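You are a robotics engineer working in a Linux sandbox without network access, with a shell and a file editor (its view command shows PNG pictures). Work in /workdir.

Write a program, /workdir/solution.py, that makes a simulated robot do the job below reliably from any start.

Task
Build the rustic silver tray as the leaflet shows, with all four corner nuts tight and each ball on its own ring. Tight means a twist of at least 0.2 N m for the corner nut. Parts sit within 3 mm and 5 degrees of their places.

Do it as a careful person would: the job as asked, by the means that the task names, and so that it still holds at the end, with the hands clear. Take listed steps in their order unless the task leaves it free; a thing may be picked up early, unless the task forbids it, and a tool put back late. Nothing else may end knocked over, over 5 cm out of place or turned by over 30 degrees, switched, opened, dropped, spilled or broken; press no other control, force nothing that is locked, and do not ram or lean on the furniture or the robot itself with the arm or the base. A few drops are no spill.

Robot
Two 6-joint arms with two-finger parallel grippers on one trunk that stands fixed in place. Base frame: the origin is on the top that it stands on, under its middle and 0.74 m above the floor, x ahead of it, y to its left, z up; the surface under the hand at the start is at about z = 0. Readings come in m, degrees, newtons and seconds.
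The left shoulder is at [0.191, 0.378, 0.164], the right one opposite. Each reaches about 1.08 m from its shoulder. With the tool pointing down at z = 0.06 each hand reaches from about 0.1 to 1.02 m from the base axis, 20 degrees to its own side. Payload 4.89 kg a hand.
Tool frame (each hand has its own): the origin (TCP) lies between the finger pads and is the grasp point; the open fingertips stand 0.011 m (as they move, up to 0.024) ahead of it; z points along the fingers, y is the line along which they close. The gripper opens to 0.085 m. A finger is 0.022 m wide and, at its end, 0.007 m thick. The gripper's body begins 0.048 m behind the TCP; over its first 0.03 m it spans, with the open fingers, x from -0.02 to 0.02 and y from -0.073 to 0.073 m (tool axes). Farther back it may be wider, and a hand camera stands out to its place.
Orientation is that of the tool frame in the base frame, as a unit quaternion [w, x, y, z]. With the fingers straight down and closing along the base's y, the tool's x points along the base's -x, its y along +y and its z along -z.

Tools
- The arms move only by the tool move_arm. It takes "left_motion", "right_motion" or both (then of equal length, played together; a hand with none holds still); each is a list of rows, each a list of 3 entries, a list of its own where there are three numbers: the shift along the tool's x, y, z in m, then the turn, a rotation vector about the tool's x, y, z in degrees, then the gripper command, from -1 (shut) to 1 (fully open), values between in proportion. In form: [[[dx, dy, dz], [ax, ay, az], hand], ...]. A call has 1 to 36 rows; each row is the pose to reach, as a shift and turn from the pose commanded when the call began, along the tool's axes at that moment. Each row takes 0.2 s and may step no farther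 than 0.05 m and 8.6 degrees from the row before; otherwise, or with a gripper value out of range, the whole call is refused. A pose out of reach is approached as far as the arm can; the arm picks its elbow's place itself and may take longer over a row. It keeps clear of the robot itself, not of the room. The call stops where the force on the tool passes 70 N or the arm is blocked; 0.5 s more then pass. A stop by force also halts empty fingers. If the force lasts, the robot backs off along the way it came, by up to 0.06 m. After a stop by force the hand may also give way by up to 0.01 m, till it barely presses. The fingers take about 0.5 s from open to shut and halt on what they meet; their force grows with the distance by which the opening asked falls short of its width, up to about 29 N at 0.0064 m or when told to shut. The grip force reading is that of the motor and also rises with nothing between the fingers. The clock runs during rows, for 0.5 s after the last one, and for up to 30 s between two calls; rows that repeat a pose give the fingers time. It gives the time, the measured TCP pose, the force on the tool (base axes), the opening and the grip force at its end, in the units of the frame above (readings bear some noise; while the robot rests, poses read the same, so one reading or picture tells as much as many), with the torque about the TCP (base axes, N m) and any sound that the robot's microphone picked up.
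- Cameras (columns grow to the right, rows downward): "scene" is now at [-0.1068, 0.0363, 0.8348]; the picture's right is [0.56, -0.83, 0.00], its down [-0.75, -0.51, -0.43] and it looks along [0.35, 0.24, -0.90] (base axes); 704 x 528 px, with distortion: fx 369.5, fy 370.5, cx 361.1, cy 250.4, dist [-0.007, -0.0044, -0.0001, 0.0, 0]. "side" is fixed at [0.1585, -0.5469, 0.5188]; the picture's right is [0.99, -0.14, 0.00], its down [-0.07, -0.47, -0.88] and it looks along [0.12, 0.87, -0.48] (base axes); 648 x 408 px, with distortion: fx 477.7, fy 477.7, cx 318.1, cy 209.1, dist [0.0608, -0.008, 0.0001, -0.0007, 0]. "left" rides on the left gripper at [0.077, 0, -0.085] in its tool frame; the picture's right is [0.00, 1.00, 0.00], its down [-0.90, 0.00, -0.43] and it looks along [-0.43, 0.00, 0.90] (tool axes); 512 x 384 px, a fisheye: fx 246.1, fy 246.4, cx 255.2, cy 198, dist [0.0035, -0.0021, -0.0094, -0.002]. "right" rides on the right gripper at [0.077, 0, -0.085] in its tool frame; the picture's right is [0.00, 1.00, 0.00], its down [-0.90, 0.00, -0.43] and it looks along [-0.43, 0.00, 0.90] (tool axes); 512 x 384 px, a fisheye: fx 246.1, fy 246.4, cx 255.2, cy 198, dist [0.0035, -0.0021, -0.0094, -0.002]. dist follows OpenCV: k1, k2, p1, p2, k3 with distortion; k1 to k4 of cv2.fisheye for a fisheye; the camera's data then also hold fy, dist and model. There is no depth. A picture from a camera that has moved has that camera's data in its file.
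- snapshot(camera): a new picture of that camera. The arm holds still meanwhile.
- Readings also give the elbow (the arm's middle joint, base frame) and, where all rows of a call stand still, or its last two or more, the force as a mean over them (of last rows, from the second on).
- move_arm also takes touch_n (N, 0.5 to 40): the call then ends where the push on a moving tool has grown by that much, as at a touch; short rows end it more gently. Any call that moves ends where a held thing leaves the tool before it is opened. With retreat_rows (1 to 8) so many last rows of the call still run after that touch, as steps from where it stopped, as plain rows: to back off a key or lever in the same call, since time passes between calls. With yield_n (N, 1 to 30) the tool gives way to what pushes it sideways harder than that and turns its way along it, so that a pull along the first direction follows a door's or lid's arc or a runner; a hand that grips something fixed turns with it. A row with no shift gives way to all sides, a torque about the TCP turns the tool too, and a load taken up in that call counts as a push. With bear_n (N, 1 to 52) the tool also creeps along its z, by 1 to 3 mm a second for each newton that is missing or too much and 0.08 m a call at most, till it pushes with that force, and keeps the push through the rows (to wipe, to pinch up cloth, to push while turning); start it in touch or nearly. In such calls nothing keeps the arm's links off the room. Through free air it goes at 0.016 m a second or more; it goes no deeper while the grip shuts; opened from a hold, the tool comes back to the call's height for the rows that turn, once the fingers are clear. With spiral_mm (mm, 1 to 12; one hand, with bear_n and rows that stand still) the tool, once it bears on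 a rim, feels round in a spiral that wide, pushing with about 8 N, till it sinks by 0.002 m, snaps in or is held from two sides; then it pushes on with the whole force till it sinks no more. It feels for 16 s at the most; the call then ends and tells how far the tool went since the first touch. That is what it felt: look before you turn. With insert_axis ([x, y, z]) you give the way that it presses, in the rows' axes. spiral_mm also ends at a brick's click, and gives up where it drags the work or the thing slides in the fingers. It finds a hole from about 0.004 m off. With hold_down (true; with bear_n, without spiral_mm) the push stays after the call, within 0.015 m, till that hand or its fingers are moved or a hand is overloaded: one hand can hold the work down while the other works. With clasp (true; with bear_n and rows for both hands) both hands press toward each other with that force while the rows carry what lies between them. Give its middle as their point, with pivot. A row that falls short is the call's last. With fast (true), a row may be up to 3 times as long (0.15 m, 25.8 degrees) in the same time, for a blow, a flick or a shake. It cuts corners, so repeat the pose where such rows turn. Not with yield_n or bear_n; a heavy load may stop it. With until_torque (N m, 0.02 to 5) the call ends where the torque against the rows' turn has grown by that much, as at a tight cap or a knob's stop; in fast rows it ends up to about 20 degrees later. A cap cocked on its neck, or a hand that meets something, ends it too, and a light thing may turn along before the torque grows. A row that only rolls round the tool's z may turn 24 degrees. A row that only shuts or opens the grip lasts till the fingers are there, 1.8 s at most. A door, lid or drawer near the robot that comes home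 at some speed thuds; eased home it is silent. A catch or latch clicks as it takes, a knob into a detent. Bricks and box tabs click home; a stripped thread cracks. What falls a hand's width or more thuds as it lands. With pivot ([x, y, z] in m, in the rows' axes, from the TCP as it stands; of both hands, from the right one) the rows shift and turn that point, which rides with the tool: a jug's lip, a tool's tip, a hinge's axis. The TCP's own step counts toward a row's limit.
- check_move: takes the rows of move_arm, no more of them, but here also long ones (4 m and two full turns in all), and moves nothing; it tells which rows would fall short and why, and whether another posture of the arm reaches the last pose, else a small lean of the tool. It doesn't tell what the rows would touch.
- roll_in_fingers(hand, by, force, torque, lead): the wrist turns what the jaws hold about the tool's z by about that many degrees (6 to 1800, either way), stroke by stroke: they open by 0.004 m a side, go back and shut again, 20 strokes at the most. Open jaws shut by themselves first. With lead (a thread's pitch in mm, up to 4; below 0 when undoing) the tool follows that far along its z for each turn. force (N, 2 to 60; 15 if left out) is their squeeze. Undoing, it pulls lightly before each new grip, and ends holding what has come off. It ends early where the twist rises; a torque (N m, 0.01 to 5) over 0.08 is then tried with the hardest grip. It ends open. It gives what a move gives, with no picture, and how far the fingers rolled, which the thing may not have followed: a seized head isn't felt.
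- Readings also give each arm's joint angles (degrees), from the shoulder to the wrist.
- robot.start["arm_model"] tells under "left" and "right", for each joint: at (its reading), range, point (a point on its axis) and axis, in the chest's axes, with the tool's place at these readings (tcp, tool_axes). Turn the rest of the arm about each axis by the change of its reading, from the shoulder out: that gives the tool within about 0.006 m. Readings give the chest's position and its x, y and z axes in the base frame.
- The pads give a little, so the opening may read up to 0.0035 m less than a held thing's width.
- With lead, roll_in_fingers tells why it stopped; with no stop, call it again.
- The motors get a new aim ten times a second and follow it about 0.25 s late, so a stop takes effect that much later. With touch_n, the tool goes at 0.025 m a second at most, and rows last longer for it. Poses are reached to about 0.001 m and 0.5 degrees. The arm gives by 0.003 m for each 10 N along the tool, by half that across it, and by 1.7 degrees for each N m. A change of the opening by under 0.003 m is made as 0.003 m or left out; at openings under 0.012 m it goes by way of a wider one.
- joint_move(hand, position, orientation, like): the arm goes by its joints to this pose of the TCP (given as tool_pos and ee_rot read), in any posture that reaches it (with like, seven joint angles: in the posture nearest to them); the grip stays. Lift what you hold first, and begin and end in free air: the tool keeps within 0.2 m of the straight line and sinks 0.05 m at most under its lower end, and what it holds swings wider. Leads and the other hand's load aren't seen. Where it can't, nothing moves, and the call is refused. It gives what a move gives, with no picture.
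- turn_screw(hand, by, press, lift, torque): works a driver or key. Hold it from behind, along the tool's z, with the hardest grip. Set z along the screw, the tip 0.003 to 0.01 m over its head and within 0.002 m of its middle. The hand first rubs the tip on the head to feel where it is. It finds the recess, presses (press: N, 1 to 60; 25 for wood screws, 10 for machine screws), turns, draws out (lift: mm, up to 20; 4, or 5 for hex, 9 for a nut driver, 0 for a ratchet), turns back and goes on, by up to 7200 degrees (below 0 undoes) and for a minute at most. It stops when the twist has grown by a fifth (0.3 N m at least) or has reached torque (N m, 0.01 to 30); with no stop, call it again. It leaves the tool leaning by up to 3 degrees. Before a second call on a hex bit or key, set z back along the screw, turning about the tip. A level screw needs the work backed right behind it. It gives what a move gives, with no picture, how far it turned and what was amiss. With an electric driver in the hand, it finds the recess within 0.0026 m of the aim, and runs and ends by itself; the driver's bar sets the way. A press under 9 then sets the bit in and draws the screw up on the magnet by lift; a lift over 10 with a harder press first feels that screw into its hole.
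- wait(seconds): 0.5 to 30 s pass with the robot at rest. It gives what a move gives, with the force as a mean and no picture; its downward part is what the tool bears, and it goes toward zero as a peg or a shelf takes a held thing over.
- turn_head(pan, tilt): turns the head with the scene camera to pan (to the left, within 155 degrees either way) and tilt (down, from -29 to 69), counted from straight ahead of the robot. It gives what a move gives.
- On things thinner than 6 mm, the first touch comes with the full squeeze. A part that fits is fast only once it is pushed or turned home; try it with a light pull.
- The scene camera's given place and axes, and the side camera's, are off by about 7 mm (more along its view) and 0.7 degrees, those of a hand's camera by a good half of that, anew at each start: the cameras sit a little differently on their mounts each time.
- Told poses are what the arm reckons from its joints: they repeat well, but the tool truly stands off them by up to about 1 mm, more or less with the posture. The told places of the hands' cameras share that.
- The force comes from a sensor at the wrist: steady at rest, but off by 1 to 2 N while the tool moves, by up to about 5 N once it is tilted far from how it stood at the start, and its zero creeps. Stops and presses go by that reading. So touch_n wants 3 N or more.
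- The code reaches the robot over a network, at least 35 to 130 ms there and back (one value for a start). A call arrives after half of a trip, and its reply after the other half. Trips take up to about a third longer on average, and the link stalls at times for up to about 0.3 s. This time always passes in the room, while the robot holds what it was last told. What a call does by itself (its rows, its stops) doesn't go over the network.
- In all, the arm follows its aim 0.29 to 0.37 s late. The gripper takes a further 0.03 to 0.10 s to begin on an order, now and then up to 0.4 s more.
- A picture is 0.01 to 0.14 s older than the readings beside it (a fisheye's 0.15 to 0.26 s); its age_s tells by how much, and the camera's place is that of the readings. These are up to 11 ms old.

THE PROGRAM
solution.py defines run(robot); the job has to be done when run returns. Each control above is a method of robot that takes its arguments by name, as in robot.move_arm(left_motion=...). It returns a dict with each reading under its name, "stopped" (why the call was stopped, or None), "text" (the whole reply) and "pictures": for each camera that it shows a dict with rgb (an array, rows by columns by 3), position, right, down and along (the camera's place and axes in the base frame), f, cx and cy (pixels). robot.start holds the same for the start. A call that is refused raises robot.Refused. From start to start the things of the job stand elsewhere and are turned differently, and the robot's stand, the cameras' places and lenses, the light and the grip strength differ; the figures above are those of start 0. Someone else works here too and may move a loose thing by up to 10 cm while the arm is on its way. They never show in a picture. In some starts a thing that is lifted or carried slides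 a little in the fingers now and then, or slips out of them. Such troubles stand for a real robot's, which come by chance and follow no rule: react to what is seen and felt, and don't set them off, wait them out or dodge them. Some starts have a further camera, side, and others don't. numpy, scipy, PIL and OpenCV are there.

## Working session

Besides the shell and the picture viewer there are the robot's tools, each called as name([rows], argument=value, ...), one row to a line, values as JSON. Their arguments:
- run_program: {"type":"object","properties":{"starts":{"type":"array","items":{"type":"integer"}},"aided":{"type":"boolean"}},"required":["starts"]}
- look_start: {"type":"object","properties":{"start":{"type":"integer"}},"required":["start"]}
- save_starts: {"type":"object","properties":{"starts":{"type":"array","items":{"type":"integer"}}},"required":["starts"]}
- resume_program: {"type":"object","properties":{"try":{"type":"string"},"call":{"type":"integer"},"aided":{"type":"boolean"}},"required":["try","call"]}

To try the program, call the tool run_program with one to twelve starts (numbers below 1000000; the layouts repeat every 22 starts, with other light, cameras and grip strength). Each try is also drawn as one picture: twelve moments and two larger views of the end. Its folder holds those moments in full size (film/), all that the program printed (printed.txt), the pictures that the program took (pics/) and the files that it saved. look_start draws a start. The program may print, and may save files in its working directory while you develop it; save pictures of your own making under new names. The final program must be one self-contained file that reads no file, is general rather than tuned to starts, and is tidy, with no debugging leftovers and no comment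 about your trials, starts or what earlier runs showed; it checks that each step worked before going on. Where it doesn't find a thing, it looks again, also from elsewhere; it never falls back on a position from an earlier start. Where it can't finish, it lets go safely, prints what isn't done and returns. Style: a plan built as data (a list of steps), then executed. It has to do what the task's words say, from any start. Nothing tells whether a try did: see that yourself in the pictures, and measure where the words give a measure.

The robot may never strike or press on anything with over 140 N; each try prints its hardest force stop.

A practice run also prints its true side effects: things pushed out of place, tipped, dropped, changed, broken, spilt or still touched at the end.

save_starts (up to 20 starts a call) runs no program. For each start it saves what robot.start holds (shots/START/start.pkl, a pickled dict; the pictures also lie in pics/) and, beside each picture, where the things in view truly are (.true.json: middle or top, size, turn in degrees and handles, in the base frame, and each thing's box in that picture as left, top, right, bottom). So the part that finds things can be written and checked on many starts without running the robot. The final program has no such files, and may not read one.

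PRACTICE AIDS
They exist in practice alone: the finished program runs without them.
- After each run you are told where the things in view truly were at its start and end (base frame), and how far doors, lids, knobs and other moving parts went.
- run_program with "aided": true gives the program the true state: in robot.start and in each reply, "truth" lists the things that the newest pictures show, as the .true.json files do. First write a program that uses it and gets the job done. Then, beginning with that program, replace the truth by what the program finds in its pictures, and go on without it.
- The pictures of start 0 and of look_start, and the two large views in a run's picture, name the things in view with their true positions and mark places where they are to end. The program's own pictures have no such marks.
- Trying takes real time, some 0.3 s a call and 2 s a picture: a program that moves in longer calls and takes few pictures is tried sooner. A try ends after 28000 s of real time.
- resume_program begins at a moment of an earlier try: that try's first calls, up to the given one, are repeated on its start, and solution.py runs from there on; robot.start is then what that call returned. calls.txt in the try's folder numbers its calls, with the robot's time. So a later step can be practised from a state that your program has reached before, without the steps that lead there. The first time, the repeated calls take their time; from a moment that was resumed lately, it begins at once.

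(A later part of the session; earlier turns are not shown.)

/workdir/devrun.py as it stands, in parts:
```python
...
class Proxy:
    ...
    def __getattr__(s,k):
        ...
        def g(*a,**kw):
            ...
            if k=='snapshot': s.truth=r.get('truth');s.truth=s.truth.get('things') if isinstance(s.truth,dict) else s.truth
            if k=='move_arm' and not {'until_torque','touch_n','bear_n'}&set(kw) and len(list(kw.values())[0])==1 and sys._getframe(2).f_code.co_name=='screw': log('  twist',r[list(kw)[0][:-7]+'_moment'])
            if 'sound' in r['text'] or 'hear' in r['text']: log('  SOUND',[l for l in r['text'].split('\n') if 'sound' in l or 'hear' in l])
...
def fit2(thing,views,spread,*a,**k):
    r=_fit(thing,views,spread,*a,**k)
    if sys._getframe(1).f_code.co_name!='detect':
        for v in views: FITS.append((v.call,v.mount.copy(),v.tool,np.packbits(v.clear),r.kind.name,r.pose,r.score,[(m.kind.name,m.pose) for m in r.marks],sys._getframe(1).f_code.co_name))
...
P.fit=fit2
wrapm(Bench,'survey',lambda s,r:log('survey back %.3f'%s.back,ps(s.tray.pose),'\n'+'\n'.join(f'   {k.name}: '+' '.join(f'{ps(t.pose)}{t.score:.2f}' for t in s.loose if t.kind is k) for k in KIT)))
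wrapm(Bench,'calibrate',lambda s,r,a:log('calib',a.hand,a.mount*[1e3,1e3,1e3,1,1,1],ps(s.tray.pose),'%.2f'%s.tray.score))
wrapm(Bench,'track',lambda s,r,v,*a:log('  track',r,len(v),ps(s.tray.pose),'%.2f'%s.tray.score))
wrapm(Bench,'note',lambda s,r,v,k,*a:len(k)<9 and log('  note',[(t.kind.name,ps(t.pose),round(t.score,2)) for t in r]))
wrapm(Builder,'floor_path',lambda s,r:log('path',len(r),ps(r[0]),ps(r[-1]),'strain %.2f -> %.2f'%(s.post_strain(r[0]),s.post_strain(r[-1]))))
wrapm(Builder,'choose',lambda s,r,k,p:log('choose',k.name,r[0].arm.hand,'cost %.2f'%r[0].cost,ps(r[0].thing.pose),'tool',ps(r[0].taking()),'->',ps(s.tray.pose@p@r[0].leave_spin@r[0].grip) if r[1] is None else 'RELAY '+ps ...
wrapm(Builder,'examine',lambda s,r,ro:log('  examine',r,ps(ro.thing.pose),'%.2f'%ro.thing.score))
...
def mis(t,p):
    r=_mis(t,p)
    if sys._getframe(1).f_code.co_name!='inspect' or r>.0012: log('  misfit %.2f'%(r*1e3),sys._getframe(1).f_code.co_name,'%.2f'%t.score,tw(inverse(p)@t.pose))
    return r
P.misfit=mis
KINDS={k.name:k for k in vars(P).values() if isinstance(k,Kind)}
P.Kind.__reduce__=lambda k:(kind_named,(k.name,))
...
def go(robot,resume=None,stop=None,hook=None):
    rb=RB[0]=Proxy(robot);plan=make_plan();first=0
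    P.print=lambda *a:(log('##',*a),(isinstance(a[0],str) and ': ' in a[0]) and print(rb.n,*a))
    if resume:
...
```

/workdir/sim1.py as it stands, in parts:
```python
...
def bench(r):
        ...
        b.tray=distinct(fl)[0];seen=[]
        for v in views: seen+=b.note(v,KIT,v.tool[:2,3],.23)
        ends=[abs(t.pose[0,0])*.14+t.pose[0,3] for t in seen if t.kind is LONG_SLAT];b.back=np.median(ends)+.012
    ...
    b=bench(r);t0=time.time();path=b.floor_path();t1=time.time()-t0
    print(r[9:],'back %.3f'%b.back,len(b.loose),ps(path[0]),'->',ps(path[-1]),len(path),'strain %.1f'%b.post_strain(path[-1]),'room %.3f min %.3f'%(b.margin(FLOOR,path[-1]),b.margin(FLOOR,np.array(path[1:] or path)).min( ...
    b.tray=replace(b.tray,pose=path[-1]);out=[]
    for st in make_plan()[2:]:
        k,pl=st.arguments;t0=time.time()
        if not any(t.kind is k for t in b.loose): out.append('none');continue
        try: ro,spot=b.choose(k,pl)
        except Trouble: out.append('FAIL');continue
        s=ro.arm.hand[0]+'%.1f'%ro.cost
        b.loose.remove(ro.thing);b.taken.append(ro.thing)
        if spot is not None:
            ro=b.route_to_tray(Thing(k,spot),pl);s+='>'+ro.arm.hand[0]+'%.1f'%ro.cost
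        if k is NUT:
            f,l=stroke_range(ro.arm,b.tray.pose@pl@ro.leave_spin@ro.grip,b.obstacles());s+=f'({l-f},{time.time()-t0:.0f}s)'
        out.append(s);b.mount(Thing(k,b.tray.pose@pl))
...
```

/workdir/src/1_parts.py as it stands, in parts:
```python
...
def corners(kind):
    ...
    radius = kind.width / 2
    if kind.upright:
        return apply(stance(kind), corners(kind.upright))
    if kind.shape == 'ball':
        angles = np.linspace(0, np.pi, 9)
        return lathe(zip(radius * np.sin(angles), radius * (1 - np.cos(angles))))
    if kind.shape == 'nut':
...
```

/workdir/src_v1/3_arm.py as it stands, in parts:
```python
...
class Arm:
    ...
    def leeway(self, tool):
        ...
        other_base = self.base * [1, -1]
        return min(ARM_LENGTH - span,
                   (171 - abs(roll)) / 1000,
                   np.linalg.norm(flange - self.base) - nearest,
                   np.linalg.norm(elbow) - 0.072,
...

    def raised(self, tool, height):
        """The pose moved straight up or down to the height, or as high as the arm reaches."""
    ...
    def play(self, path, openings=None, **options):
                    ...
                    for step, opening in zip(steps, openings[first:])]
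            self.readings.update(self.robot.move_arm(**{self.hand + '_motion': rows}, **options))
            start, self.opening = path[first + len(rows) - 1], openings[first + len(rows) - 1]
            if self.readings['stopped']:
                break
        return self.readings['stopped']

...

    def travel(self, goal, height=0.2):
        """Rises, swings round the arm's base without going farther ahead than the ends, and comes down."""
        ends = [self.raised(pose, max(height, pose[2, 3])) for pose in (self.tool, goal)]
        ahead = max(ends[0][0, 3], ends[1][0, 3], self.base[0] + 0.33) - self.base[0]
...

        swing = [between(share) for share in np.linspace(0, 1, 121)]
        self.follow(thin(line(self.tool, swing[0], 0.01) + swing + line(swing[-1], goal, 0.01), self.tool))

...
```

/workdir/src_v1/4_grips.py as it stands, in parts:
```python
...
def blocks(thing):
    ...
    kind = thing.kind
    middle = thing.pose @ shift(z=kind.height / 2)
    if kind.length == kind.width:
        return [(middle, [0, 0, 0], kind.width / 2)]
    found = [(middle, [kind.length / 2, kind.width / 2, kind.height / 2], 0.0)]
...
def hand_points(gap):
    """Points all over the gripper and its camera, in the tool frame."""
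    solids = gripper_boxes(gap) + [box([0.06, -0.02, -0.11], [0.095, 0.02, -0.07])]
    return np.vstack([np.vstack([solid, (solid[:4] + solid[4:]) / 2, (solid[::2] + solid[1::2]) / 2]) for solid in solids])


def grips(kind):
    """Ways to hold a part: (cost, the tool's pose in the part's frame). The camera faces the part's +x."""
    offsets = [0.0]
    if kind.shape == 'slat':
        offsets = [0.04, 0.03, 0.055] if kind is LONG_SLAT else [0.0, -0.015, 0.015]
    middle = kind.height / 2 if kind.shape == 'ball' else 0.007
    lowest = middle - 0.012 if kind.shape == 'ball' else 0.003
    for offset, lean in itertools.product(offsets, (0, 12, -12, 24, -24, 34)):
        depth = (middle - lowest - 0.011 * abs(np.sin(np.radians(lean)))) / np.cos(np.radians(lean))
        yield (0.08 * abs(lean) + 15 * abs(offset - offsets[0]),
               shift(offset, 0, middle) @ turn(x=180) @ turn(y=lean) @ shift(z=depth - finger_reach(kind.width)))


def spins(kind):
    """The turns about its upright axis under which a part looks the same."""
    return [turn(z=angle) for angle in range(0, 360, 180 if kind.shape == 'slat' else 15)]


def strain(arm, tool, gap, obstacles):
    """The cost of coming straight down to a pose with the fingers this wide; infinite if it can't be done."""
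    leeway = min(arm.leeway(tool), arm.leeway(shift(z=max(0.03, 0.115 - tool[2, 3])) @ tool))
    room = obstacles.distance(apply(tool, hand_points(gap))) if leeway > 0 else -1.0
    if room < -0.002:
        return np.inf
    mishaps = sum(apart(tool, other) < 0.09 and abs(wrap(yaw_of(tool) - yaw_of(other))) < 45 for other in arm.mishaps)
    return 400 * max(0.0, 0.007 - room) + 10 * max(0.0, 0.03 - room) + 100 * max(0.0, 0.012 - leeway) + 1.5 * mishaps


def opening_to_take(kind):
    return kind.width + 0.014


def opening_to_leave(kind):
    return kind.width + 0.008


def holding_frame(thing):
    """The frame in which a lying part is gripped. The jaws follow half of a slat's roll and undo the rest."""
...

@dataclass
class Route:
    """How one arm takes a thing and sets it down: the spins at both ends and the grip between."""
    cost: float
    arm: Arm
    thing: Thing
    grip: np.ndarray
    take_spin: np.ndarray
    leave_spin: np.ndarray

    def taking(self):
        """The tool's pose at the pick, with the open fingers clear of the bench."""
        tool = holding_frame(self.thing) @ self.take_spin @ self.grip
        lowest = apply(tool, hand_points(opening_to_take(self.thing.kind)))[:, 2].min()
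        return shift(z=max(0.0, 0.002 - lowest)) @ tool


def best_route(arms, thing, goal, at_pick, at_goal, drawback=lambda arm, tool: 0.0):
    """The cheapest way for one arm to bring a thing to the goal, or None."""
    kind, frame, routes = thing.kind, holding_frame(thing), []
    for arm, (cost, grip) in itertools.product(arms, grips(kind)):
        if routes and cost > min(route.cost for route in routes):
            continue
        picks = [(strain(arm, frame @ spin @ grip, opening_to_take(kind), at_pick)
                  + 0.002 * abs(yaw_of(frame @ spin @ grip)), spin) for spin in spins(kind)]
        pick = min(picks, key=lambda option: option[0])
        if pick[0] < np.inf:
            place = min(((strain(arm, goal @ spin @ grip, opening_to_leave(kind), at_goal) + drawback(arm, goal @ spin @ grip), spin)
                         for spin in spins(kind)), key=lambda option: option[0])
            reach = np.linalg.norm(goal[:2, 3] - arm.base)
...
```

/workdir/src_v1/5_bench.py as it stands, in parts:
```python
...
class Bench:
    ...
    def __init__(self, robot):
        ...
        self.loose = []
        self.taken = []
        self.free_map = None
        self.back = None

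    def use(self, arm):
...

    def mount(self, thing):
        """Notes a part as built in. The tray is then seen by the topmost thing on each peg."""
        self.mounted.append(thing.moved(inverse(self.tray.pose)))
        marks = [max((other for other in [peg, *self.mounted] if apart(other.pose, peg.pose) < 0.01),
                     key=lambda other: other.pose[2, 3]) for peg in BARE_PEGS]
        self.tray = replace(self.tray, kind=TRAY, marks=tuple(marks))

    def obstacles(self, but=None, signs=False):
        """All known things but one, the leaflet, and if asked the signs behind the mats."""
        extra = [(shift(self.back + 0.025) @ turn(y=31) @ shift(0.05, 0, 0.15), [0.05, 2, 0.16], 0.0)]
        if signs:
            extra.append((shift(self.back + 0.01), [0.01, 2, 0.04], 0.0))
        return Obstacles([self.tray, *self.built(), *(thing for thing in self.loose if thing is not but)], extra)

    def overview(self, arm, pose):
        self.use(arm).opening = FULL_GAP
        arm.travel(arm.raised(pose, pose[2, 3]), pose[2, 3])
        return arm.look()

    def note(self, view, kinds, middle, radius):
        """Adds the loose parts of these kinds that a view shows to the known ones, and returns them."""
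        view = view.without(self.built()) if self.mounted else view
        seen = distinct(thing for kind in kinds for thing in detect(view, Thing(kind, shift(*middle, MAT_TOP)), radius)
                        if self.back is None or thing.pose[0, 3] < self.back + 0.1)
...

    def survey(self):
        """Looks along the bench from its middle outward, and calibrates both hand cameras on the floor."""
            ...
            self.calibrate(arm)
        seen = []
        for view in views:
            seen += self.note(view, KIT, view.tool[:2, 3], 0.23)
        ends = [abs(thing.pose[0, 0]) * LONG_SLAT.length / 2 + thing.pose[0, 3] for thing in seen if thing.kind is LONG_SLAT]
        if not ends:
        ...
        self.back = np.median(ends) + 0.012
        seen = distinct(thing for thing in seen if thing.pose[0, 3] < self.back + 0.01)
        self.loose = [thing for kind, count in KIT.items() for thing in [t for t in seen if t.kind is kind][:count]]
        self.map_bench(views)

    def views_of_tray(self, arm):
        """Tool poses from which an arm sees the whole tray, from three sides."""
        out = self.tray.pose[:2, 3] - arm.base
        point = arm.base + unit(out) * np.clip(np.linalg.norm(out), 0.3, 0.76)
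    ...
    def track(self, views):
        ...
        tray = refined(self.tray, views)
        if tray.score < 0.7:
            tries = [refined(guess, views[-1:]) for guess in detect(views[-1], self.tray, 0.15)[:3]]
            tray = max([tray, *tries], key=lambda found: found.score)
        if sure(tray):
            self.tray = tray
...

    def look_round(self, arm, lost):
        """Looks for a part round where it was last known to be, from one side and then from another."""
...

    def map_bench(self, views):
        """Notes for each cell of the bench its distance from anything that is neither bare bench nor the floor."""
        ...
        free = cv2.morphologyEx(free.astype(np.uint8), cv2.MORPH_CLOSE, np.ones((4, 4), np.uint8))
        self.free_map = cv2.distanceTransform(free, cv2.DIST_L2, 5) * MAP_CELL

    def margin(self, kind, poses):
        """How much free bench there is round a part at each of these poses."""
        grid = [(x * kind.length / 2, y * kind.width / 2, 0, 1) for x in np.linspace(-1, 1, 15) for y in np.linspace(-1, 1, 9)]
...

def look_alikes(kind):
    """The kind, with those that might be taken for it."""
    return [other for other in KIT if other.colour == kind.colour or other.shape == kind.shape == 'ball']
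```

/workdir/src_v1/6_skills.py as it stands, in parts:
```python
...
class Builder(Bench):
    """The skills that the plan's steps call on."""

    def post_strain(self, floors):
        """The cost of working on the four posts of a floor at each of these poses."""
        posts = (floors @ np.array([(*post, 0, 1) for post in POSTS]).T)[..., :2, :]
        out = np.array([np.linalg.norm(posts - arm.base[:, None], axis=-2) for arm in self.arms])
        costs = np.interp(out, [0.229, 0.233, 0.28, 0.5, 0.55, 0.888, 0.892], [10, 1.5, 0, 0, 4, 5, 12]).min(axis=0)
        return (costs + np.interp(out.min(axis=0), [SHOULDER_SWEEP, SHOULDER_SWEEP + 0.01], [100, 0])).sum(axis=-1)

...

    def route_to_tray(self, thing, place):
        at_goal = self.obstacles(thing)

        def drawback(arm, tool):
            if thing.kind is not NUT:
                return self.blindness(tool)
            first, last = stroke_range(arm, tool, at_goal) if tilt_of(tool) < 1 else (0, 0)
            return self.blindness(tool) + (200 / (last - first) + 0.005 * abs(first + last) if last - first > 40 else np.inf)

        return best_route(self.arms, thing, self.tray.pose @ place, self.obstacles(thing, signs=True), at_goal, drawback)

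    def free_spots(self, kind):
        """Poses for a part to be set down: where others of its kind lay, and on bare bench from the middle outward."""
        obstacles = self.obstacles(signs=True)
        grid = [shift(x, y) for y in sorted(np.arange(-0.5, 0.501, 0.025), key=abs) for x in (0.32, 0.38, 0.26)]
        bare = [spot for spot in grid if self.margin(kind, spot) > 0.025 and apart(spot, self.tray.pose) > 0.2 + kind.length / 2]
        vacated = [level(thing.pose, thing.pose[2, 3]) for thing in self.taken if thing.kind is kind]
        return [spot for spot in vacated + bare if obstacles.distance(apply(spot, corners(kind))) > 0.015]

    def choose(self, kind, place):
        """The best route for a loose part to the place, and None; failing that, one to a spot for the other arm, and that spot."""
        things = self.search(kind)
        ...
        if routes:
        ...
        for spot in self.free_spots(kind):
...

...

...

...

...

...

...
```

```bash
cd /workdir && cat > e2.py <<'E'
from ed import *
f='3_arm.py'
sub(f,'''        return min(ARM_LENGTH - span,
''','''        return min(ARM_LENGTH - span,
                   up + SHOULDER_HEIGHT - 0.14,
''')
sub(f,'''    def raised(self, tool, height):''','''    def room(self, tool, points):
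        """How far points that the tool carries stay from the mast and the shoulders, seen from above."""
        shoulder = self.base + turn(z=self.posture(tool)[0])[:2, :2] @ [0, -self.side * WRIST_ASIDE]
        columns = [(self.base, 0.11), (shoulder, 0.12), (self.base * [1, -1], SHOULDER_SWEEP + 0.02), (np.zeros(2), 0.09)]
        return min(np.linalg.norm(points[:, :2] - middle, axis=1).min() - radius for middle, radius in columns)

    def raised(self, tool, height):''')
sub(f,'''    def travel(self, goal, height=0.2):
        """Rises, swings round the arm's base without going farther ahead than the ends, and comes down."""
''','''    def swing(self, goal, height):
        """The way from above the tool to above a goal: round the arm's base, and no farther ahead than its ends."""
''')
sub(f,'''        swing = [between(share) for share in np.linspace(0, 1, 121)]
        self.follow(''','''        return [between(share) for share in np.linspace(0, 1, 121)]

    def travel(self, goal, height=0.2):
        """Rises, swings over to the goal, and comes down."""
        swing = self.swing(goal, height)
        self.follow(''')

f='4_grips.py'
between(f,"    middle = thing.pose @ shift(z=kind.height / 2)\n    if kind.length","        return [(middle, [0, 0, 0]",'''    if kind.upright:
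        return blocks(Thing(kind.upright, thing.pose @ stance(kind)))
    middle = thing.pose @ shift(z=kind.height / 2)
    if is_round(kind):
''')
sub(f,'''    """Points all over the gripper and its camera, in the tool frame."""
    solids = gripper_boxes(gap) + [box([0.06, -0.02, -0.11], [0.095, 0.02, -0.07])]
''','''    """Points all over the gripper, its camera and the wrist, in the tool frame."""
    solids = gripper_boxes(gap) + [box([0.06, -0.02, -0.11], [0.095, 0.02, -0.07]),
                                   box([-0.035, -0.035, -0.28], [0.035, 0.035, -0.12])]
''')
between(f,'def grips(kind)','def strain','''def grips(kind):
    """Ways to hold a part: (cost, the tool's pose in the part's frame)."""
    offsets = {0.28: [0.045, 0.03, 0.06, 0.0], 0.18: [0.0, -0.015, 0.015]}.get(kind.length, [0.0])
    if kind.shape == 'ball' or kind.upright is NUT:
        middle, lowest = kind.height / 2, kind.height / 2 - (0.008 if kind.upright else 0.012)
    elif kind.upright:
        middle, lowest = kind.height - 0.007, kind.height - 0.013
    else:
        middle, lowest = 0.007, 0.003 if kind is NUT else 0.001
    facings = (0, 180) if kind.upright in (NUT, HANDLE) else (0,)
    for offset, facing, lean in itertools.product(offsets, facings, (0, 12, -12, 24, -24, 34)):
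        depth = (middle - lowest - 0.011 * abs(np.sin(np.radians(lean)))) / np.cos(np.radians(lean))
        grip = shift(offset, 0, middle) @ turn(z=facing) @ turn(x=180) @ turn(y=lean) @ shift(z=depth - finger_reach(kind.width))
        yield 0.08 * abs(lean) + 15 * abs(offset - offsets[0]), grip


def spins(kind):
    """The turns about its upright axis under which a part looks the same."""
    step = 15 if is_round(kind) else 360 if kind.upright in (NUT, HANDLE) else 180
    return [turn(z=angle) for angle in range(0, 360, step)]


def landings(kind, spot):
    """The poses in which a part can be let go to end upright at a spot; a toppled one falls the last bit by itself."""
    if kind.upright is None:
        return [spot @ spin for spin in spins(kind)]
    tip = {NUT: turn(y=-55), HANDLE: turn(x=-62)}.get(kind.upright, turn(x=-45)) @ shift(z=-kind.height / 2)
    tip = shift(z=-apply(tip, corners(kind))[:, 2].min()) @ tip
    return [spot @ spin @ tip for spin in spins(kind.upright)]


def off_the_bench(tool, gap, top):
    """The tool's pose, lifted if need be so that the fingers clear a top of this height."""
    return shift(z=max(0.0, top + 0.001 - apply(tool, hand_points(gap))[:, 2].min())) @ tool


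''')
between(f,'@dataclass\nclass Route',None,'''@dataclass
class Route:
    """How one arm takes a thing, under which spin and by which grip, and the pose in which it leaves it."""
    cost: float
    arm: Arm
    thing: Thing
    spin: np.ndarray
    grip: np.ndarray
    goal: np.ndarray

    def taking(self):
        """The tool's pose at the pick."""
        return off_the_bench(holding_frame(self.thing) @ self.spin @ self.grip, opening_to_take(self.thing.kind), 0.0)


def best_route(arms, thing, goals, at_pick, at_goal, drawback):
    """The cheapest way for one arm to bring a thing to one of the goals, or None."""
    kind, frame, routes = thing.kind, holding_frame(thing), []
    for arm, (cost, grip) in itertools.product(arms, grips(kind)):
        if routes and cost > min(route.cost for route in routes):
            continue
        picks = [strain(arm, frame @ spin @ grip, opening_to_take(kind), at_pick) + 0.002 * abs(yaw_of(frame @ spin @ grip))
                 for spin in spins(kind)]
        if min(picks) < np.inf:
            places = [strain(arm, goal @ grip, opening_to_leave(kind), at_goal) + drawback(arm, goal @ grip) for goal in goals]
            cost += min(picks) + min(places) + 2 * apart(goals[0], shift(*arm.base))
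            routes.append(Route(cost, arm, thing, spins(kind)[np.argmin(picks)], grip, goals[np.argmin(places)]))
    return min((route for route in routes if route.cost < np.inf), key=lambda route: route.cost, default=None)
''')

f='5_bench.py'
sub(f,'''        self.taken = []
        self.free_map = None
        self.back = None
''','''        self.refuted = []
        self.free_map = None
        self.back = 0.7
        self.ends = (-1.0, 1.0)
''')
between(f,'    def mount(self','    def obstacles','''    def mount(self, thing):
        """Notes a part as built in."""
        self.loose = [other for other in self.loose if not (other.kind is thing.kind and misfit(other, thing.pose) < 0.01)]
        self.set_mounted(self.mounted + [thing.moved(inverse(self.tray.pose))])

    def set_mounted(self, things):
        """With parts on it, the tray is seen by the topmost thing on each peg."""
        marks = [max((other for other in [peg, *things] if apart(other.pose, peg.pose) < 0.01),
                     key=lambda other: other.pose[2, 3]) for peg in BARE_PEGS]
        self.mounted, self.tray = things, replace(self.tray, kind=TRAY, marks=tuple(marks))

    def known(self, kind):
        """The loose parts of a kind, upright or not."""
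        return [thing for thing in self.loose if kind in (thing.kind, thing.kind.upright)]

    def missing(self, kind):
        return KIT[kind] > len(self.known(kind)) + sum(thing.kind is kind for thing in self.mounted)

    def on_tray(self, thing):
        over = abs(apply(inverse(self.tray.pose) @ thing.pose, spine(thing.kind))[:, :2])
        return (over < [FLOOR.length / 2 + 0.01, FLOOR.width / 2 + 0.01]).all(axis=1).any()

''')
between(f,'    def note(self','    def survey','''    def plausible(self, thing, view):
        """Whether a sighting can be a loose part: it lies on the bench, and is neither a print nor a built part."""
        x, y, z = thing.pose[:3, 3]
        if x > self.back + 0.1 or not self.ends[0] < y < self.ends[1] or not -0.006 < z < 0.1:
            return False
        if self.mounted and Obstacles(self.built()).distance(apply(thing.pose, spine(thing.kind))) < 0.003:
            return False
        return thing.kind.length > 0.1 or view.stands_out(thing) or (bool(self.mounted) and self.on_tray(thing))

    def note(self, things, view):
        """Adds what was seen in a view to the known loose parts, and returns it."""
        seen = distinct(thing for thing in things if self.plausible(thing, view))
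        older = [thing for thing in self.loose
                 if not any(thing.kind.colour == new.kind.colour and overlap(thing, new) for new in seen)]
        self.loose = distinct(older + seen)
        return seen

    def scan(self, view, kinds, radius):
        """Notes the parts of these kinds that lie on the bench under a view."""
        view = view.without(self.built()) if self.mounted else view
        return self.note([thing for kind in kinds for thing in detect(view, Thing(kind, shift(*view.tool[:2, 3], MAT_TOP)), radius)
                          if not any(thing.kind is other.kind and overlap(thing, other) for other in self.refuted)], view)

''')
sub(f,'''        seen = []
        for view in views:
            seen += self.note(view, KIT, view.tool[:2, 3], 0.23)
''','''        seen = [thing for view in views for thing in self.scan(view, KIT, 0.23)]
''')
sub(f,'''        seen = distinct(thing for thing in seen if thing.pose[0, 3] < self.back + 0.01)
        self.loose = [thing for kind, count in KIT.items() for thing in [t for t in seen if t.kind is kind][:count]]
        self.map_bench(views)
''','''        self.map_bench(views)
        seen = distinct(thing for thing in seen
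                        if thing.pose[0, 3] < self.back + 0.01 and self.ends[0] < thing.pose[1, 3] < self.ends[1])
        self.loose = [thing for kind, count in KIT.items() for thing in [t for t in seen if t.kind is kind][:count]]
''')
sub(f,'''        if tray.score < 0.7:
            tries = [refined(guess, views[-1:]) for guess in detect(views[-1], self.tray, 0.15)[:3]]
            tray = max([tray, *tries], key=lambda found: found.score)
''','''        if tray.score < 0.6:
            tries = [refined(guess, views[-1:]) for guess in detect(views[-1], self.tray, 0.15)[:3]]
            tray = max([tray, *(found for found in tries if found.score > max(0.6, tray.score + 0.15))],
                       key=lambda found: found.score)
''')
between(f,'    def look_round','    def map_bench','''    def look_twice(self, arm, point, yaw=0, height=0.23):
        """Views of a spot from two sides."""
        out = point - arm.base
        point = arm.base + unit(out) * np.clip(np.linalg.norm(out) + 0.03, 0.31, 0.74)
        over = shift(*point, height) @ turn(z=arm.heading(point) + yaw)
        self.use(arm).opening = FULL_GAP
        views = []
        for side in (1, -1):
            arm.travel(arm.raised(over @ shift(0.03 * side, 0.06 * side) @ DOWN, height))
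            views.append(arm.look())
        return views

    def look_round(self, arm, kind, point):
        """Looks for a missing part round a spot, however it may lie there."""
        for yaw in (0, 90):
            views = self.look_twice(arm, point, yaw)
            self.note([thing for other in look_alikes(kind) for thing in detect_anywhere(views, other, point, 0.16)], views[0])
            if not self.missing(kind):
                return

    def search(self, kind):
        """Looks over the tray and then over the whole bench, till all parts of a kind are accounted for."""
        middle = self.tray.pose[:2, 3]
        if self.mounted:
            self.look_round(min(self.arms, key=lambda arm: np.linalg.norm(arm.base - middle)), kind, middle)
        for x, height, yaw in [(0.3, 0.28, 0), (0.2, 0.22, 90), (0.42, 0.22, 0)]:
            for arm in sorted(self.arms, key=lambda arm: -arm.tool[0, 3]):
                for y in np.arange(0.02, abs(self.ends[arm.side > 0]), 0.65 * height) * arm.side:
                    pose = shift(x, y, height) @ turn(z=np.copysign(yaw, y - arm.base[1])) @ DOWN
                    if self.missing(kind) and arm.leeway(pose) > 0:
                        self.scan(self.overview(arm, pose), look_alikes(kind), 0.9 * height)
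        if self.missing(kind):
            self.refuted = []

''')
sub(f,'''        self.free_map = cv2.distanceTransform(free, cv2.DIST_L2, 5) * MAP_CELL
''','''        self.free_map = cv2.distanceTransform(free, cv2.DIST_L2, 5) * MAP_CELL
        bare = ground[self.free_map > 0.015][:, 1]
        self.ends = (min(bare.min(), 0.0) - 0.04, max(bare.max(), 0.0) + 0.04)
''')
between(f,'def look_alikes',None,'''def look_alikes(kind):
    """The kind, with those that might be taken for it, both upright and toppled."""
    kinds = [other for other in KIT if other.colour == kind.colour and (other.length > 0.1) == (kind.length > 0.1)]
    return kinds + [TOPPLED[other] for other in kinds if other in TOPPLED]


def spine(kind):
    """Points through the middle of a part."""
    reach = max(0.0, kind.length / 2 - 0.02)
    return np.linspace([-reach, 0, kind.height / 2], [reach, 0, kind.height / 2], 25)


def anchors(kind):
    """The points of a part that have to meet the tray: a slat's holes, or the middle."""
    return [(*hole, 0) for hole in holes(kind)] if kind.shape == 'slat' else [(0, 0, 0)]


def misfit(thing, place):
    """How far, on the level, a part is from a place, whichever way round it lies."""
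    points = apply(thing.pose, anchors(thing.kind))[:, :2]
    wanted = apply(place, anchors(thing.kind))[:, :2]
    return min(np.linalg.norm(points - order, axis=1).max() for order in (wanted, wanted[::-1]))
''')

f='6_skills.py'
sub(f,'''    """The skills that the plan's steps call on."""

''','''    """The skills that the plan's steps call on."""

    def __init__(self, robot):
        super().__init__(robot)
        self.vacated = []
        self.route = None

''')
between(f,'    def route_to_tray','    def above(','''    def route_to_tray(self, thing, place):
        at_goal = self.obstacles(thing)

        def drawback(arm, tool):
            if thing.kind is not NUT:
                return self.blindness(tool)
            first, last = stroke_range(arm, tool, at_goal) if tilt_of(tool) < 1 else (0, 0)
            return self.blindness(tool) + (200 / (last - first) + 0.005 * abs(first + last) if last - first > 40 else np.inf)

        goals = landings(thing.kind, self.tray.pose @ place)
        return best_route(self.arms, thing, goals, self.obstacles(thing, signs=True), at_goal, drawback)

    def free_spots(self, kind):
        """Poses for a part to be set down: where others of its kind lay, and on bare bench from the middle outward."""
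        obstacles = self.obstacles(signs=True)
        grid = [shift(x, y) for y in sorted(np.arange(-0.5, 0.501, 0.025), key=abs) for x in (0.32, 0.38, 0.26)]
        bare = [spot for spot in grid if self.margin(kind, spot) > 0.025 and apart(spot, self.tray.pose) > 0.2 + kind.length / 2]
        vacated = [level(thing.pose, thing.pose[2, 3]) for thing in self.vacated if thing.kind is kind]
        return [spot for spot in vacated + bare if obstacles.distance(apply(spot, spine(kind))) > kind.width / 2 + 0.015]

    def route_to_bench(self, things, kind, place):
        """The way for one of these things to a spot from which, upright, it can go on to its place; or None."""
        spots = (spot for spot in self.free_spots(kind) if cost_of(self.route_to_tray(Thing(kind, spot), place)) < 8)
        routes = []
        for spot, thing in itertools.product(itertools.islice(spots, 6), things):
            obstacles = self.obstacles(thing, signs=True)
            routes.append(best_route(self.arms, thing, landings(thing.kind, spot), obstacles, obstacles,
                                     lambda arm, tool: 0.1 * tilt_of(tool)))
        return min(routes, key=cost_of, default=None)

    def choose(self, kind, place):
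        """The route for the next part of a kind, and whether it leads straight to the place.

        A part that has fallen on the tray or on other parts goes first.
        """
        if not self.known(kind):
            self.search(kind)
        in_the_way = [thing for thing in self.known(kind) if self.on_tray(thing) or thing.pose[2, 3] > 0.016]
        for things in filter(None, (in_the_way, self.known(kind))):
            routes = [self.route_to_tray(thing, place) for thing in things if thing.kind is kind]
            if any(routes):
                return min(filter(None, routes), key=lambda route: route.cost - 2 * route.thing.score), True
            route = self.route_to_bench(things, kind, place)
            if route:
                return route, False
        things = self.known(kind)
        self.loose = [thing for thing in self.loose if thing not in things]
        raise Trouble(f'no arm can bring the {kind.name} to its place' if things else f'no loose {kind.name} is in sight')

    def examine(self, route):
        """Looks at a route's thing from aside and from above. Returns whether it lies as the route expects."""
        arm, expected, tool = self.use(route.arm), route.thing, route.taking()
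        arm.opening = min(opening_to_take(expected.kind) + 0.02, FULL_GAP)
        height = max(HOVER_HEIGHT, tool[2, 3] + 0.1)
        above = arm.raised(tool, height)
        asides = [arm.raised(above @ shift(x, y), height) for x in (-0.05, 0.0) for y in (0.06, -0.06)]
        aside = max(asides, key=lambda pose: min(arm.leeway(pose), 0.005))
        arm.travel(aside)
        views = [arm.look()]
        arm.go(above)
        views.append(arm.look())
        self.loose.remove(expected)
        thing = measure(expected, views)
        if not (sure(thing) and all(view.has_colours(thing) for view in views)):
            self.refuted.append(expected)
            self.look_round(arm, expected.kind.upright or expected.kind, expected.pose[:2, 3])
            return False
        self.loose.append(thing)
        route.thing = thing
        change = untwist(inverse(expected.pose) @ thing.pose)
        return np.linalg.norm(change[:3]) < 0.006 and np.linalg.norm(change[3:]) < 5

    def grasp(self, route):
        """Takes a route's thing and lifts it."""
        arm, thing, tool = route.arm, route.thing, route.taking()
        arm.opening = opening_to_take(thing.kind)
        arm.settle(shift(z=thing.kind.height + 0.008) @ tool, 0.0007)
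        if arm.lower(tool):
            if arm.tool[2, 3] > tool[2, 3] + 0.005:
                raise Trouble(f'the fingers met something on the way down to the {thing.kind.name}')
            arm.go(shift(z=0.001) @ arm.tool)
        arm.set_opening(0.0)
        if abs(arm.gap - thing.kind.width) > 0.004:
            raise Trouble(f'the fingers missed the {thing.kind.name}')
        self.loose.remove(thing)
        if not self.on_tray(thing) and thing.pose[2, 3] < 0.013 and tilt_of(thing.pose) < 3:
            self.vacated.append(thing)
        arm.held = Thing(thing.kind, inverse(route.grip) @ shift(z=tool[2, 3] - arm.tool[2, 3]))
        arm.go(arm.raised(arm.tool, max(0.085, arm.tool[2, 3] + 0.04) + 0.05 * self.on_tray(thing)))
        self.inspect(arm)

    def inspect(self, arm):
        """Checks that the part is still held, and measures how it lies in the fingers. Returns the view past it."""
        kind = arm.held.kind
        if arm.gap < kind.width - 0.004:
            raise Trouble(f'the {kind.name} slipped out of the fingers')
        view = arm.look()
        thing = arm.load()
        if kind.upright is None:
            if not thing.score:
                thing = fit(thing, [view], [0.003, 0.001, 0, 0, 0, 0 if is_round(kind) else 0.2])
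            slid = fit(thing, [view], [0.004, 0, 0.004 * is_round(kind), 0, 0, 0], (10, 6, 4, 2, 2))
            if np.linalg.norm(slid.pose[:3, 3] - thing.pose[:3, 3]) > 0.0015 and slid.score > view.match(thing) + 0.08:
                thing = slid
        arm.held = thing.moved(inverse(view.tool))
        return view.without([thing])

    def carry(self, arm, goal):
        """Takes the held part to a pose of the tool, no higher than the things on the way require."""
        obstacles, load = self.obstacles(), apply(arm.held.pose, spine(arm.held.kind))
        points = np.vstack([load, hand_points(arm.held.kind.width)])

        def clear(tool):
            return (obstacles.distance(apply(tool, points)) > 0.02 and obstacles.distance(apply(tool, load)) > 0.035
                    and (arm.held.kind.length < 0.1 or arm.room(tool, apply(tool, load)) > 0))

        heights = (height for height in (0.13, 0.16, 0.2) if all(map(clear, arm.swing(goal, height)[::3])))
        arm.travel(goal, next(heights, 0.3))

    def line_up(self, arm, place):
        """Brings the held part over its place, just above the height of the posts, as the camera sees both."""
        kind = arm.held.kind

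        def goal(height=LINE_UP_HEIGHT):
            return shift(z=height - place[2, 3]) @ self.tray.pose @ place @ inverse(arm.held.pose)

        overhead = 0.125 if any(thing.kind is HANDLE for thing in self.mounted) else 0.1
        self.carry(arm, arm.raised(goal(), goal(overhead)[2, 3]))
        views = [self.inspect(arm)]
        if not self.track(views):
            views = [self.find_tray(arm)]
        if apart(arm.tool, goal()) > 0.005:
            self.carry(arm, arm.raised(goal(), goal(overhead)[2, 3]))
        for _ in range(4):
            if arm.leeway(goal()) < -0.005:
                raise Trouble(f'the place of the {kind.name} is out of reach')
            arm.settle(goal(), TOLERANCE[kind.shape], apply(arm.held.pose, anchors(kind)))
            if not self.track(views + [self.inspect(arm)]):
                raise Trouble('the tray has moved')
            if misfit(arm.load(), self.tray.pose @ place) < 1.2 * TOLERANCE[kind.shape]:
                break

    def let_go(self, arm):
        """Opens the fingers and rises. Returns the part as it was left."""
        thing = arm.load()
        arm.set_opening(opening_to_leave(thing.kind))
        arm.held = None
        if thing.kind.upright:
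            arm.go(arm.tool @ shift(z=-0.04))
        arm.go(arm.raised(arm.tool, HOVER_HEIGHT + 0.02))
        return thing

    def set_down(self, arm, goal):
        """Leaves the held part on the bench, in this pose."""
        kind = arm.held.kind
        tool = off_the_bench(goal @ inverse(arm.held.pose), opening_to_leave(kind), 0.0)
        self.carry(arm, shift(z=0.03) @ tool)
        arm.lower(shift(z=-0.006) @ tool)
        thing = self.let_go(arm)
        if kind.upright:
            self.look_round(arm, kind.upright, goal[:2, 3])
        else:
            self.loose.append(replace(thing, score=0.9))

    def put_aside(self, arm):
        """Sets the held part down at the handiest free spot."""
        kind, grip, obstacles = arm.held.kind, inverse(arm.held.pose), self.obstacles(signs=True)
        goals = [goal for spot in self.free_spots(kind.upright or kind) for goal in landings(kind, spot)]
        if not goals:
            raise Trouble(f'there is no room to set the {kind.name} down')
        self.set_down(arm, min(goals, key=lambda goal: strain(arm, goal @ grip, opening_to_leave(kind), obstacles)
                               + apart(goal, arm.tool) + 0.002 * abs(wrap(yaw_of(goal @ grip) - yaw_of(arm.tool)))))

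    def bring(self, kind, place):
        """Gets a part of the kind lined up over the place. Returns the arm that holds it, and the place as turned for it."""
        for _ in range(8):
            route, direct = self.choose(kind, place)
            turned = inverse(self.tray.pose) @ route.goal
            if self.examine(route):
                self.grasp(route)
                if direct:
                    self.route = replace(route, goal=turned)
                    self.line_up(route.arm, turned)
                    return route.arm, turned
                self.set_down(route.arm, route.goal)
        raise Trouble(f'the {kind.name} is never where it was last seen')

''')
between(f,'    def confirm(','    def slip_on','''    def sighted(self, arm, kind, place):
        """Looks at a place from two sides. If a part sits there, notes it as built in. Returns whether it does."""
        views = self.look_twice(arm, (self.tray.pose @ place)[:2, 3], height=0.2)
        if not self.track([view.without([Thing(kind, self.tray.pose @ place)]) for view in views]):
            self.find_tray(arm)
        expected = self.tray.pose @ place
        thing = fit(Thing(kind, expected), views, [0.003, 0.003, 0.003, 0, 0, 0] if is_round(kind) else [0.002, 0.002, 0.003, 0, 2, 1])
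        heights = apply(thing.pose, anchors(kind))[:, 2] - expected[2, 3]
        seen = thing.score > 0.4 and any(view.has_colours(thing) for view in views)
        if not seen or misfit(thing, expected) > 0.004 or abs(heights).max() > 0.005:
            return False
        self.mount(Thing(kind, shift(*thing.pose[:2, 3], expected[2, 3]) if is_round(kind) else expected))
        return True

    def confirm(self, arm, kind, place):
        """Checks by sight that the part just let go sits at its place, and notes it as built in."""
        view = arm.look()
        if is_round(kind) and self.track([view.without([Thing(kind, self.tray.pose @ place)])]):
            thing = fit(Thing(kind, self.tray.pose @ place), [view], [0.003, 0.003, 0, 0, 0, 0])
            if sure(thing) and view.has_colours(thing) and misfit(thing, self.tray.pose @ place) < 0.003:
                return self.mount(thing)
        if not self.sighted(arm, kind, place):
            raise Trouble(f'the {kind.name} does not sit at its place')

    def arrived(self, kind, place):
        """Whether a part sits at its place although the last attempt to bring it there ended in trouble."""
        return self.route is not None and self.sighted(self.route.arm, kind, place)

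''')
between(f,'    def slip_on','def stroke_range','''    def slip_on(self, arm, place):
        """Works the held slat over its posts' tips and shoulders. Returns whether it got down to its place."""
        arm.lower(shift(z=POST_SHOULDER + 0.003 - arm.load().pose[2, 3]) @ arm.tool)
        for _ in range(3):
            arm.feel_round()
            if arm.gap < LONG_SLAT.width - 0.004:
                raise Trouble(f'the {arm.held.kind.name} slipped out of the fingers')
            if arm.load().pose[2, 3] < POST_SHOULDER - 0.002:
                arm.lower(shift(z=-self.above(arm, place) - 0.003) @ arm.tool, 6)
            if self.above(arm, place) < 0.006:
                return True
        return False

    def stack(self, kind, place):
        """Slips a slat or a handle over two posts."""
        if self.arrived(kind, place):
            return
        arm, place = self.bring(kind, place)
        if not self.slip_on(arm, place):
            arm.go(arm.raised(arm.tool, 0.125))
            self.line_up(arm, place)
            if not self.slip_on(arm, place):
                raise Trouble(f'the {kind.name} does not go over the posts')
        self.let_go(arm)
        self.confirm(arm, kind, place)

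    def seat(self, kind, place):
        """Sets a ring round its peg, or a ball on its ring."""
        if self.arrived(kind, place):
            return
        arm, place = self.bring(kind, place)
        ready = shift(z=0.012 - self.above(arm, place)) @ arm.tool
        arm.go(ready)
        arm.settle(ready, TOLERANCE[kind.shape], apply(arm.held.pose, anchors(kind)))
        if kind is RING:
            self.press_home(arm, place, 0.002)
        else:
            arm.lower(shift(z=-0.022) @ ready)
        self.let_go(arm)
        self.confirm(arm, kind, place)

    def check(self, kind, place):
        """Looks at a ball once more, and puts it back if it has left its ring."""
        arm = max(self.arms, key=lambda arm: arm.tool[0, 3])
        self.set_mounted([thing for thing in self.mounted if thing.kind is not kind])
        if not self.sighted(arm, kind, place):
            self.seat(kind, place)

    def regain_nut(self):
        """Feels for a nut on the post of the last attempt. Returns whether the fingers now hold one there."""
        arm, tool = self.use(self.route.arm), self.tray.pose @ self.route.goal @ NUT_GRIP
        arm.opening = opening_to_take(NUT)
        arm.travel(arm.raised(tool, HOVER_HEIGHT))
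        self.track([arm.look()])
        tool = self.tray.pose @ self.route.goal @ NUT_GRIP
        arm.settle(shift(z=0.035) @ tool, 0.0007)
        if not arm.lower(tool):
            arm.set_opening(0.0)
            if abs(arm.gap - NUT.width) < 0.002:
                arm.held = Thing(NUT, inverse(NUT_GRIP))
                return True
            arm.set_opening(opening_to_take(NUT))
        arm.go(arm.raised(arm.tool, HOVER_HEIGHT))
        return False

    def fasten(self, kind, place):
        """Sets a cap nut on a post and screws it tight."""
        if self.route is None or not self.regain_nut():
            if not self.press_home(*self.bring(kind, place), 0.0092):
                raise Trouble('the cap nut does not go onto the post')
        arm, place = self.route.arm, self.route.goal
        try:
            self.screw(arm, place)
        finally:
            self.let_go(arm)
        self.mount(Thing(kind, self.tray.pose @ place))

    def screw(self, arm, place):
        """Turns the held nut down its post, stroke by stroke, till the torque measured at rest shows it tight."""
        seated = self.tray.pose @ place @ NUT_GRIP
        first, last = stroke_range(arm, seated, self.obstacles())
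        seated[:2, 3] = arm.load().pose[:2, 3]
        start = seated @ turn(z=first)
        arm.go(shift(z=arm.tool[2, 3] - start[2, 3]) @ start)

        def regrip():
            back = helix(arm.tool, wrap(yaw_of(arm.tool) - yaw_of(start) + 90) - 90, 23)
            arm.play([arm.tool, *back, start, start, start], [STROKE_GAP] * (len(back) + 3) + [0.0])
            if arm.gap < NUT.width - 0.004:
                raise Trouble('the cap nut came off the post')

        turned = 0
        while not arm.play(helix(arm.tool, last - first, 23), until_torque=SNUG_TORQUE):
            turned += last - first
            if turned > 9 * 360:
                raise Trouble('the cap nut does not take the thread')
            regrip()
        self.tighten(arm, regrip, last - first)

    def tighten(self, arm, regrip, stroke):
        torques = []
        for _ in range(2):
            arm.set_opening(STROKE_GAP)
            zero = arm.torque
            regrip()
            for pose in helix(arm.tool, min(50, stroke), 5):
                arm.play([pose])
                torques.append(arm.torque - zero)
                if torques[-1] > AIMED_TORQUE:
                    return
            if max(torques) > TIGHT_TORQUE + 0.01:
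                return
        raise Trouble('the cap nut does not get tight')

    def recover(self):
        """Lifts both hands clear, sets down whatever is held, and looks for what fell."""
        for arm in self.arms:
            arm.mishaps += [arm.aim] * (arm.aim is not None)
            fallen = None
            if arm.held and arm.gap < arm.held.kind.width - 0.004:
                fallen, arm.held = arm.load(), None
            elif arm.held is None and arm.tool[2, 3] < 0.13:
                arm.set_opening(min(FULL_GAP, max(arm.opening, arm.gap + 0.008)))
            arm.go(arm.raised(arm.tool, max(HOVER_HEIGHT, arm.tool[2, 3])))
            if arm.held:
                self.put_aside(arm)
            if fallen:
                kind = fallen.kind.upright or fallen.kind
                self.look_round(arm, kind, fallen.pose[:2, 3])
                if self.missing(kind):
                    self.search(kind)


def cost_of(route):
    return route.cost if route else np.inf


''')
between(f,'\n\ndef anchors',None,'')
f='7_plan.py'
sub(f,'''    for kind, peg in zip([WHITE_BALL, LARGE_BALL, SMALL_BALL, GOLD_BALL], PEGS):
''','''    balls = []
    for kind, peg in zip([WHITE_BALL, LARGE_BALL, SMALL_BALL, GOLD_BALL], PEGS):
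''')
sub(f,'''        plan.append(Step(kind.name, 'seat', (kind, shift(*peg, FLOOR.height + RING.height - sunk))))
''','''        balls.append((kind, shift(*peg, FLOOR.height + RING.height - sunk)))
    plan += [Step(kind.name, 'seat', (kind, place)) for kind, place in balls]
    plan += [Step(f'check the {kind.name}', 'check', (kind, place)) for kind, place in balls]
''')
between(f,'ATTEMPTS = 4','def run','''ATTEMPTS = 8


def carry_out(builder, step):
    """Tries a step, and again after clearing up whatever went wrong. Returns whether it was done."""
    builder.route = None
    for arm in builder.arms:
        arm.mishaps.clear()
    for attempt in range(ATTEMPTS):
        try:
            if attempt:
                builder.recover()
            getattr(builder, step.skill)(*step.arguments)
            print('done:', step.title)
            return True
        except Trouble as trouble:
            print(f'{step.title}: {trouble}')
    return False


''')
f='3_arm.py'
sub(f,'''            self.readings.update(self.robot.move_arm(**{self.hand + '_motion': rows}, **options))
''','''            try:
                self.readings.update(self.robot.move_arm(**{self.hand + '_motion': rows}, **options))
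            except self.robot.Refused as refusal:
                raise Trouble(f'a move of the {self.hand} arm was refused: {refusal}') from refusal
''')
E
python3 e2.py && python3 - <<'E'
import re
s=open('/workdir/devrun.py').read()
s=s.replace('''wrapm(Bench,'note',lambda s,r,v,k,*a:len(k)<9 and log('  note',[(t.kind.name,ps(t.pose),round(t.score,2)) for t in r]))''','''wrapm(Bench,'note',lambda s,r,*a:s.free_map is not None and log('  note',' '.join(f'{t.kind.name}{ps(t.pose)}{t.score:.2f}' for t in r)))
wrapm(Builder,'sighted',lambda s,r,*a:log('  sighted',r,'z %.1f'%(FITS[-1][5][2,3]*1e3),'t%.1f'%tilt_of(FITS[-1][5]),'%.2f'%FITS[-1][6]))
wrapm(Builder,'regain_nut',lambda s,r:log('  regain',r))
_tr=Arm.travel
def trv(s,g,h=.2):
    if s.held: log('  carry',h)
    _tr(s,g,h)
Arm.travel=trv''')
s=s.replace("""'->',ps(s.tray.pose@p@r[0].leave_spin@r[0].grip) if r[1] is None else 'RELAY '+ps(r[1])))""","""'->' if r[1] else 'RELAY '+r[0].thing.kind.name,ps(r[0].goal@r[0].grip)))""")
s=s.replace("f_code.co_name=='screw'","f_code.co_name=='tighten'")
s=s.replace("""if sys._getframe(1).f_code.co_name!='inspect' or r>.0012:""","""if sys._getframe(1).f_code.co_name in('line_up','confirm','sighted'):""")
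s=s.replace("""!='detect':""",""" not in('detect','detect_anywhere') and sys._getframe(3).f_code.co_name!='detect_anywhere':""")
s=s.replace("KINDS={k.name:k for k in vars(P).values() if isinstance(k,Kind)}","KINDS={k.name:k for k in [*vars(P).values(),*TOPPLED.values()] if isinstance(k,Kind)}")
s=s.replace("log('survey back %.3f'%s.back,","log('survey back %.3f'%s.back,np.round(s.ends,2),")
s=s.replace("(isinstance(a[0],str) and ': ' in a[0]) and print(rb.n,*a)","(isinstance(a[0],str) and ': ' in a[0]) and print(rb.n,a[0][:60])")
open('/workdir/devrun.py','w').write(s)
s=open('/workdir/sim1.py').read()
s=s.replace("seen+=b.note(v,KIT,v.tool[:2,3],.23)","seen+=b.scan(v,KIT,.23)").replace("ro,spot=b.choose(k,pl)","ro,direct=b.choose(k,pl)").replace("b.taken.append","b.vacated.append").replace("if spot is not None:","if not direct:").replace("Thing(k,spot)","Thing(k,ro.goal)").replace("b.tray.pose@pl@ro.leave_spin@ro.grip","ro.goal@ro.grip").replace("make_plan()[2:]","make_plan()[2:22]").replace("'back %.3f'%b.back,","'back %.3f'%b.back,np.round(b.ends,2),")
open('/workdir/sim1.py','w').write(s)
E
python3 build.py; nproc; time (echo 0 2 3 7 8 10 15 16 | xargs -P 8 -n 1 python3 sim1.py 2>&1 | cut -c1-200)
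```

```text
2
start7 back 0.425 [-0.5  1. ] 19 (251.5,333.0,-4.2 y-90.28 t0.0) -> (341.5,313.0,-4.2 y-90.28 t0.0) 10 strain 5.0 room 0.013 min 0.013 2.2s
    l2.1 l2.0 l1.2 l0.8 l2.4 l1.5 l2.9 l3.4 l3.3(100,8s) l3.4(100,4s) r4.7(100,2s) none l1.5 l0.9 l1.0 l2.3 l1.0 l0.7 l0.9 l1.1
start15 back 0.518 [-0.89  0.51] 20 (302.6,-298.9,1.2 y-10.83 t0.0) -> (422.6,-298.9,1.2 y-88.83 t0.0) 14 strain 0.0 room 0.020 min 0.004 2.1s
    r1.7 r1.5 r1.4 r1.1 r2.2 r1.3 r1.2 r6.3 r3.6(100,6s) r3.6(100,4s) r3.9(100,3s) r4.1(100,1s) r1.9 r1.1 r1.1 r3.3 r1.3 r0.9 r1.0 r1.2
start16 back 0.465 [-0.5  1. ] 20 (294.9,354.1,1.9 y9.88 t0.0) -> (364.9,334.1,1.9 y81.38 t0.0) 12 strain 0.8 room 0.023 min 0.008 2.2s
    l1.4 l2.0 l0.9 l1.0 l1.8 l1.9 l2.9 l1.1 l3.4(90,8s) l3.7(100,8s) l3.5(100,5s) l3.3(100,2s) l1.6 l1.1 l1.0 r11.0 l1.1 l0.9 l0.8 l1.2
start10 back 0.516 [-0.89  0.62] 20 (290.8,-223.0,-2.7 y-17.24 t0.0) -> (370.8,-213.0,-2.7 y-75.74 t0.0) 10 strain 0.1 room 0.019 min 0.007 2.1s
    r1.7 r1.5 r1.0 r1.9 r2.0 r1.2 r4.8 r2.5 r3.5(100,6s) r3.6(100,4s) r4.1(100,2s) l3.3>r3.5(100,18s) r1.8 r1.1 r1.1 r2.6 r1.3 r0.9 r1.0 r1.1
start8 back 0.517 [-0.89  0.62] 20 (308.3,-227.6,1.9 y16.53 t0.0) -> (378.3,-217.6,1.9 y101.03 t0.0) 14 strain 0.2 room 0.023 min 0.007 2.3s
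    r1.4 r1.6 r1.4 r1.0 r2.1 r1.5 r5.1 r1.3 r3.7(100,6s) r3.7(100,4s) r3.9(100,3s) l3.8>r3.5(100,17s) r1.6 r1.1 r1.2 r2.9 r1.1 r0.9 r1.0 r1.3
start3 back 0.520 [-0.89  0.62] 20 (309.3,-229.0,-1.9 y20.22 t0.0) -> (359.3,-219.0,-1.9 y-44.78 t0.0) 11 strain 0.0 room 0.014 min 0.014 2.2s
    r1.9 r1.7 r1.1 r4.2 r1.5 r1.2 r4.1 r1.3 r3.5(100,6s) r3.6(100,4s) r3.8(100,3s) r3.4>r3.6(90,17s) r1.8 r1.0 r1.1 r2.4 r1.2 r0.8 r1.0 r1.2
real	0m47.341s
user	1m31.065s
sys	0m2.204s
```

```bash
cd /workdir && python3 - <<'E'
from ed import *
between('6_skills.py',"        routes = []\n        for spot, thing in itertools.product(itertools.islice","    def choose",'''        routes = []
        for spot in itertools.islice(spots, 8):
            for thing in things:
                obstacles = self.obstacles(thing, signs=True)
                routes.append(best_route(self.arms, thing, landings(thing.kind, spot), obstacles, obstacles,
                                         lambda arm, tool: 0.1 * tilt_of(tool)))
            if min(map(cost_of, routes)) < 9:
                break
        return min(routes, key=cost_of, default=None)

''')
E
./st.sh ""
```

```text
(no output)
```

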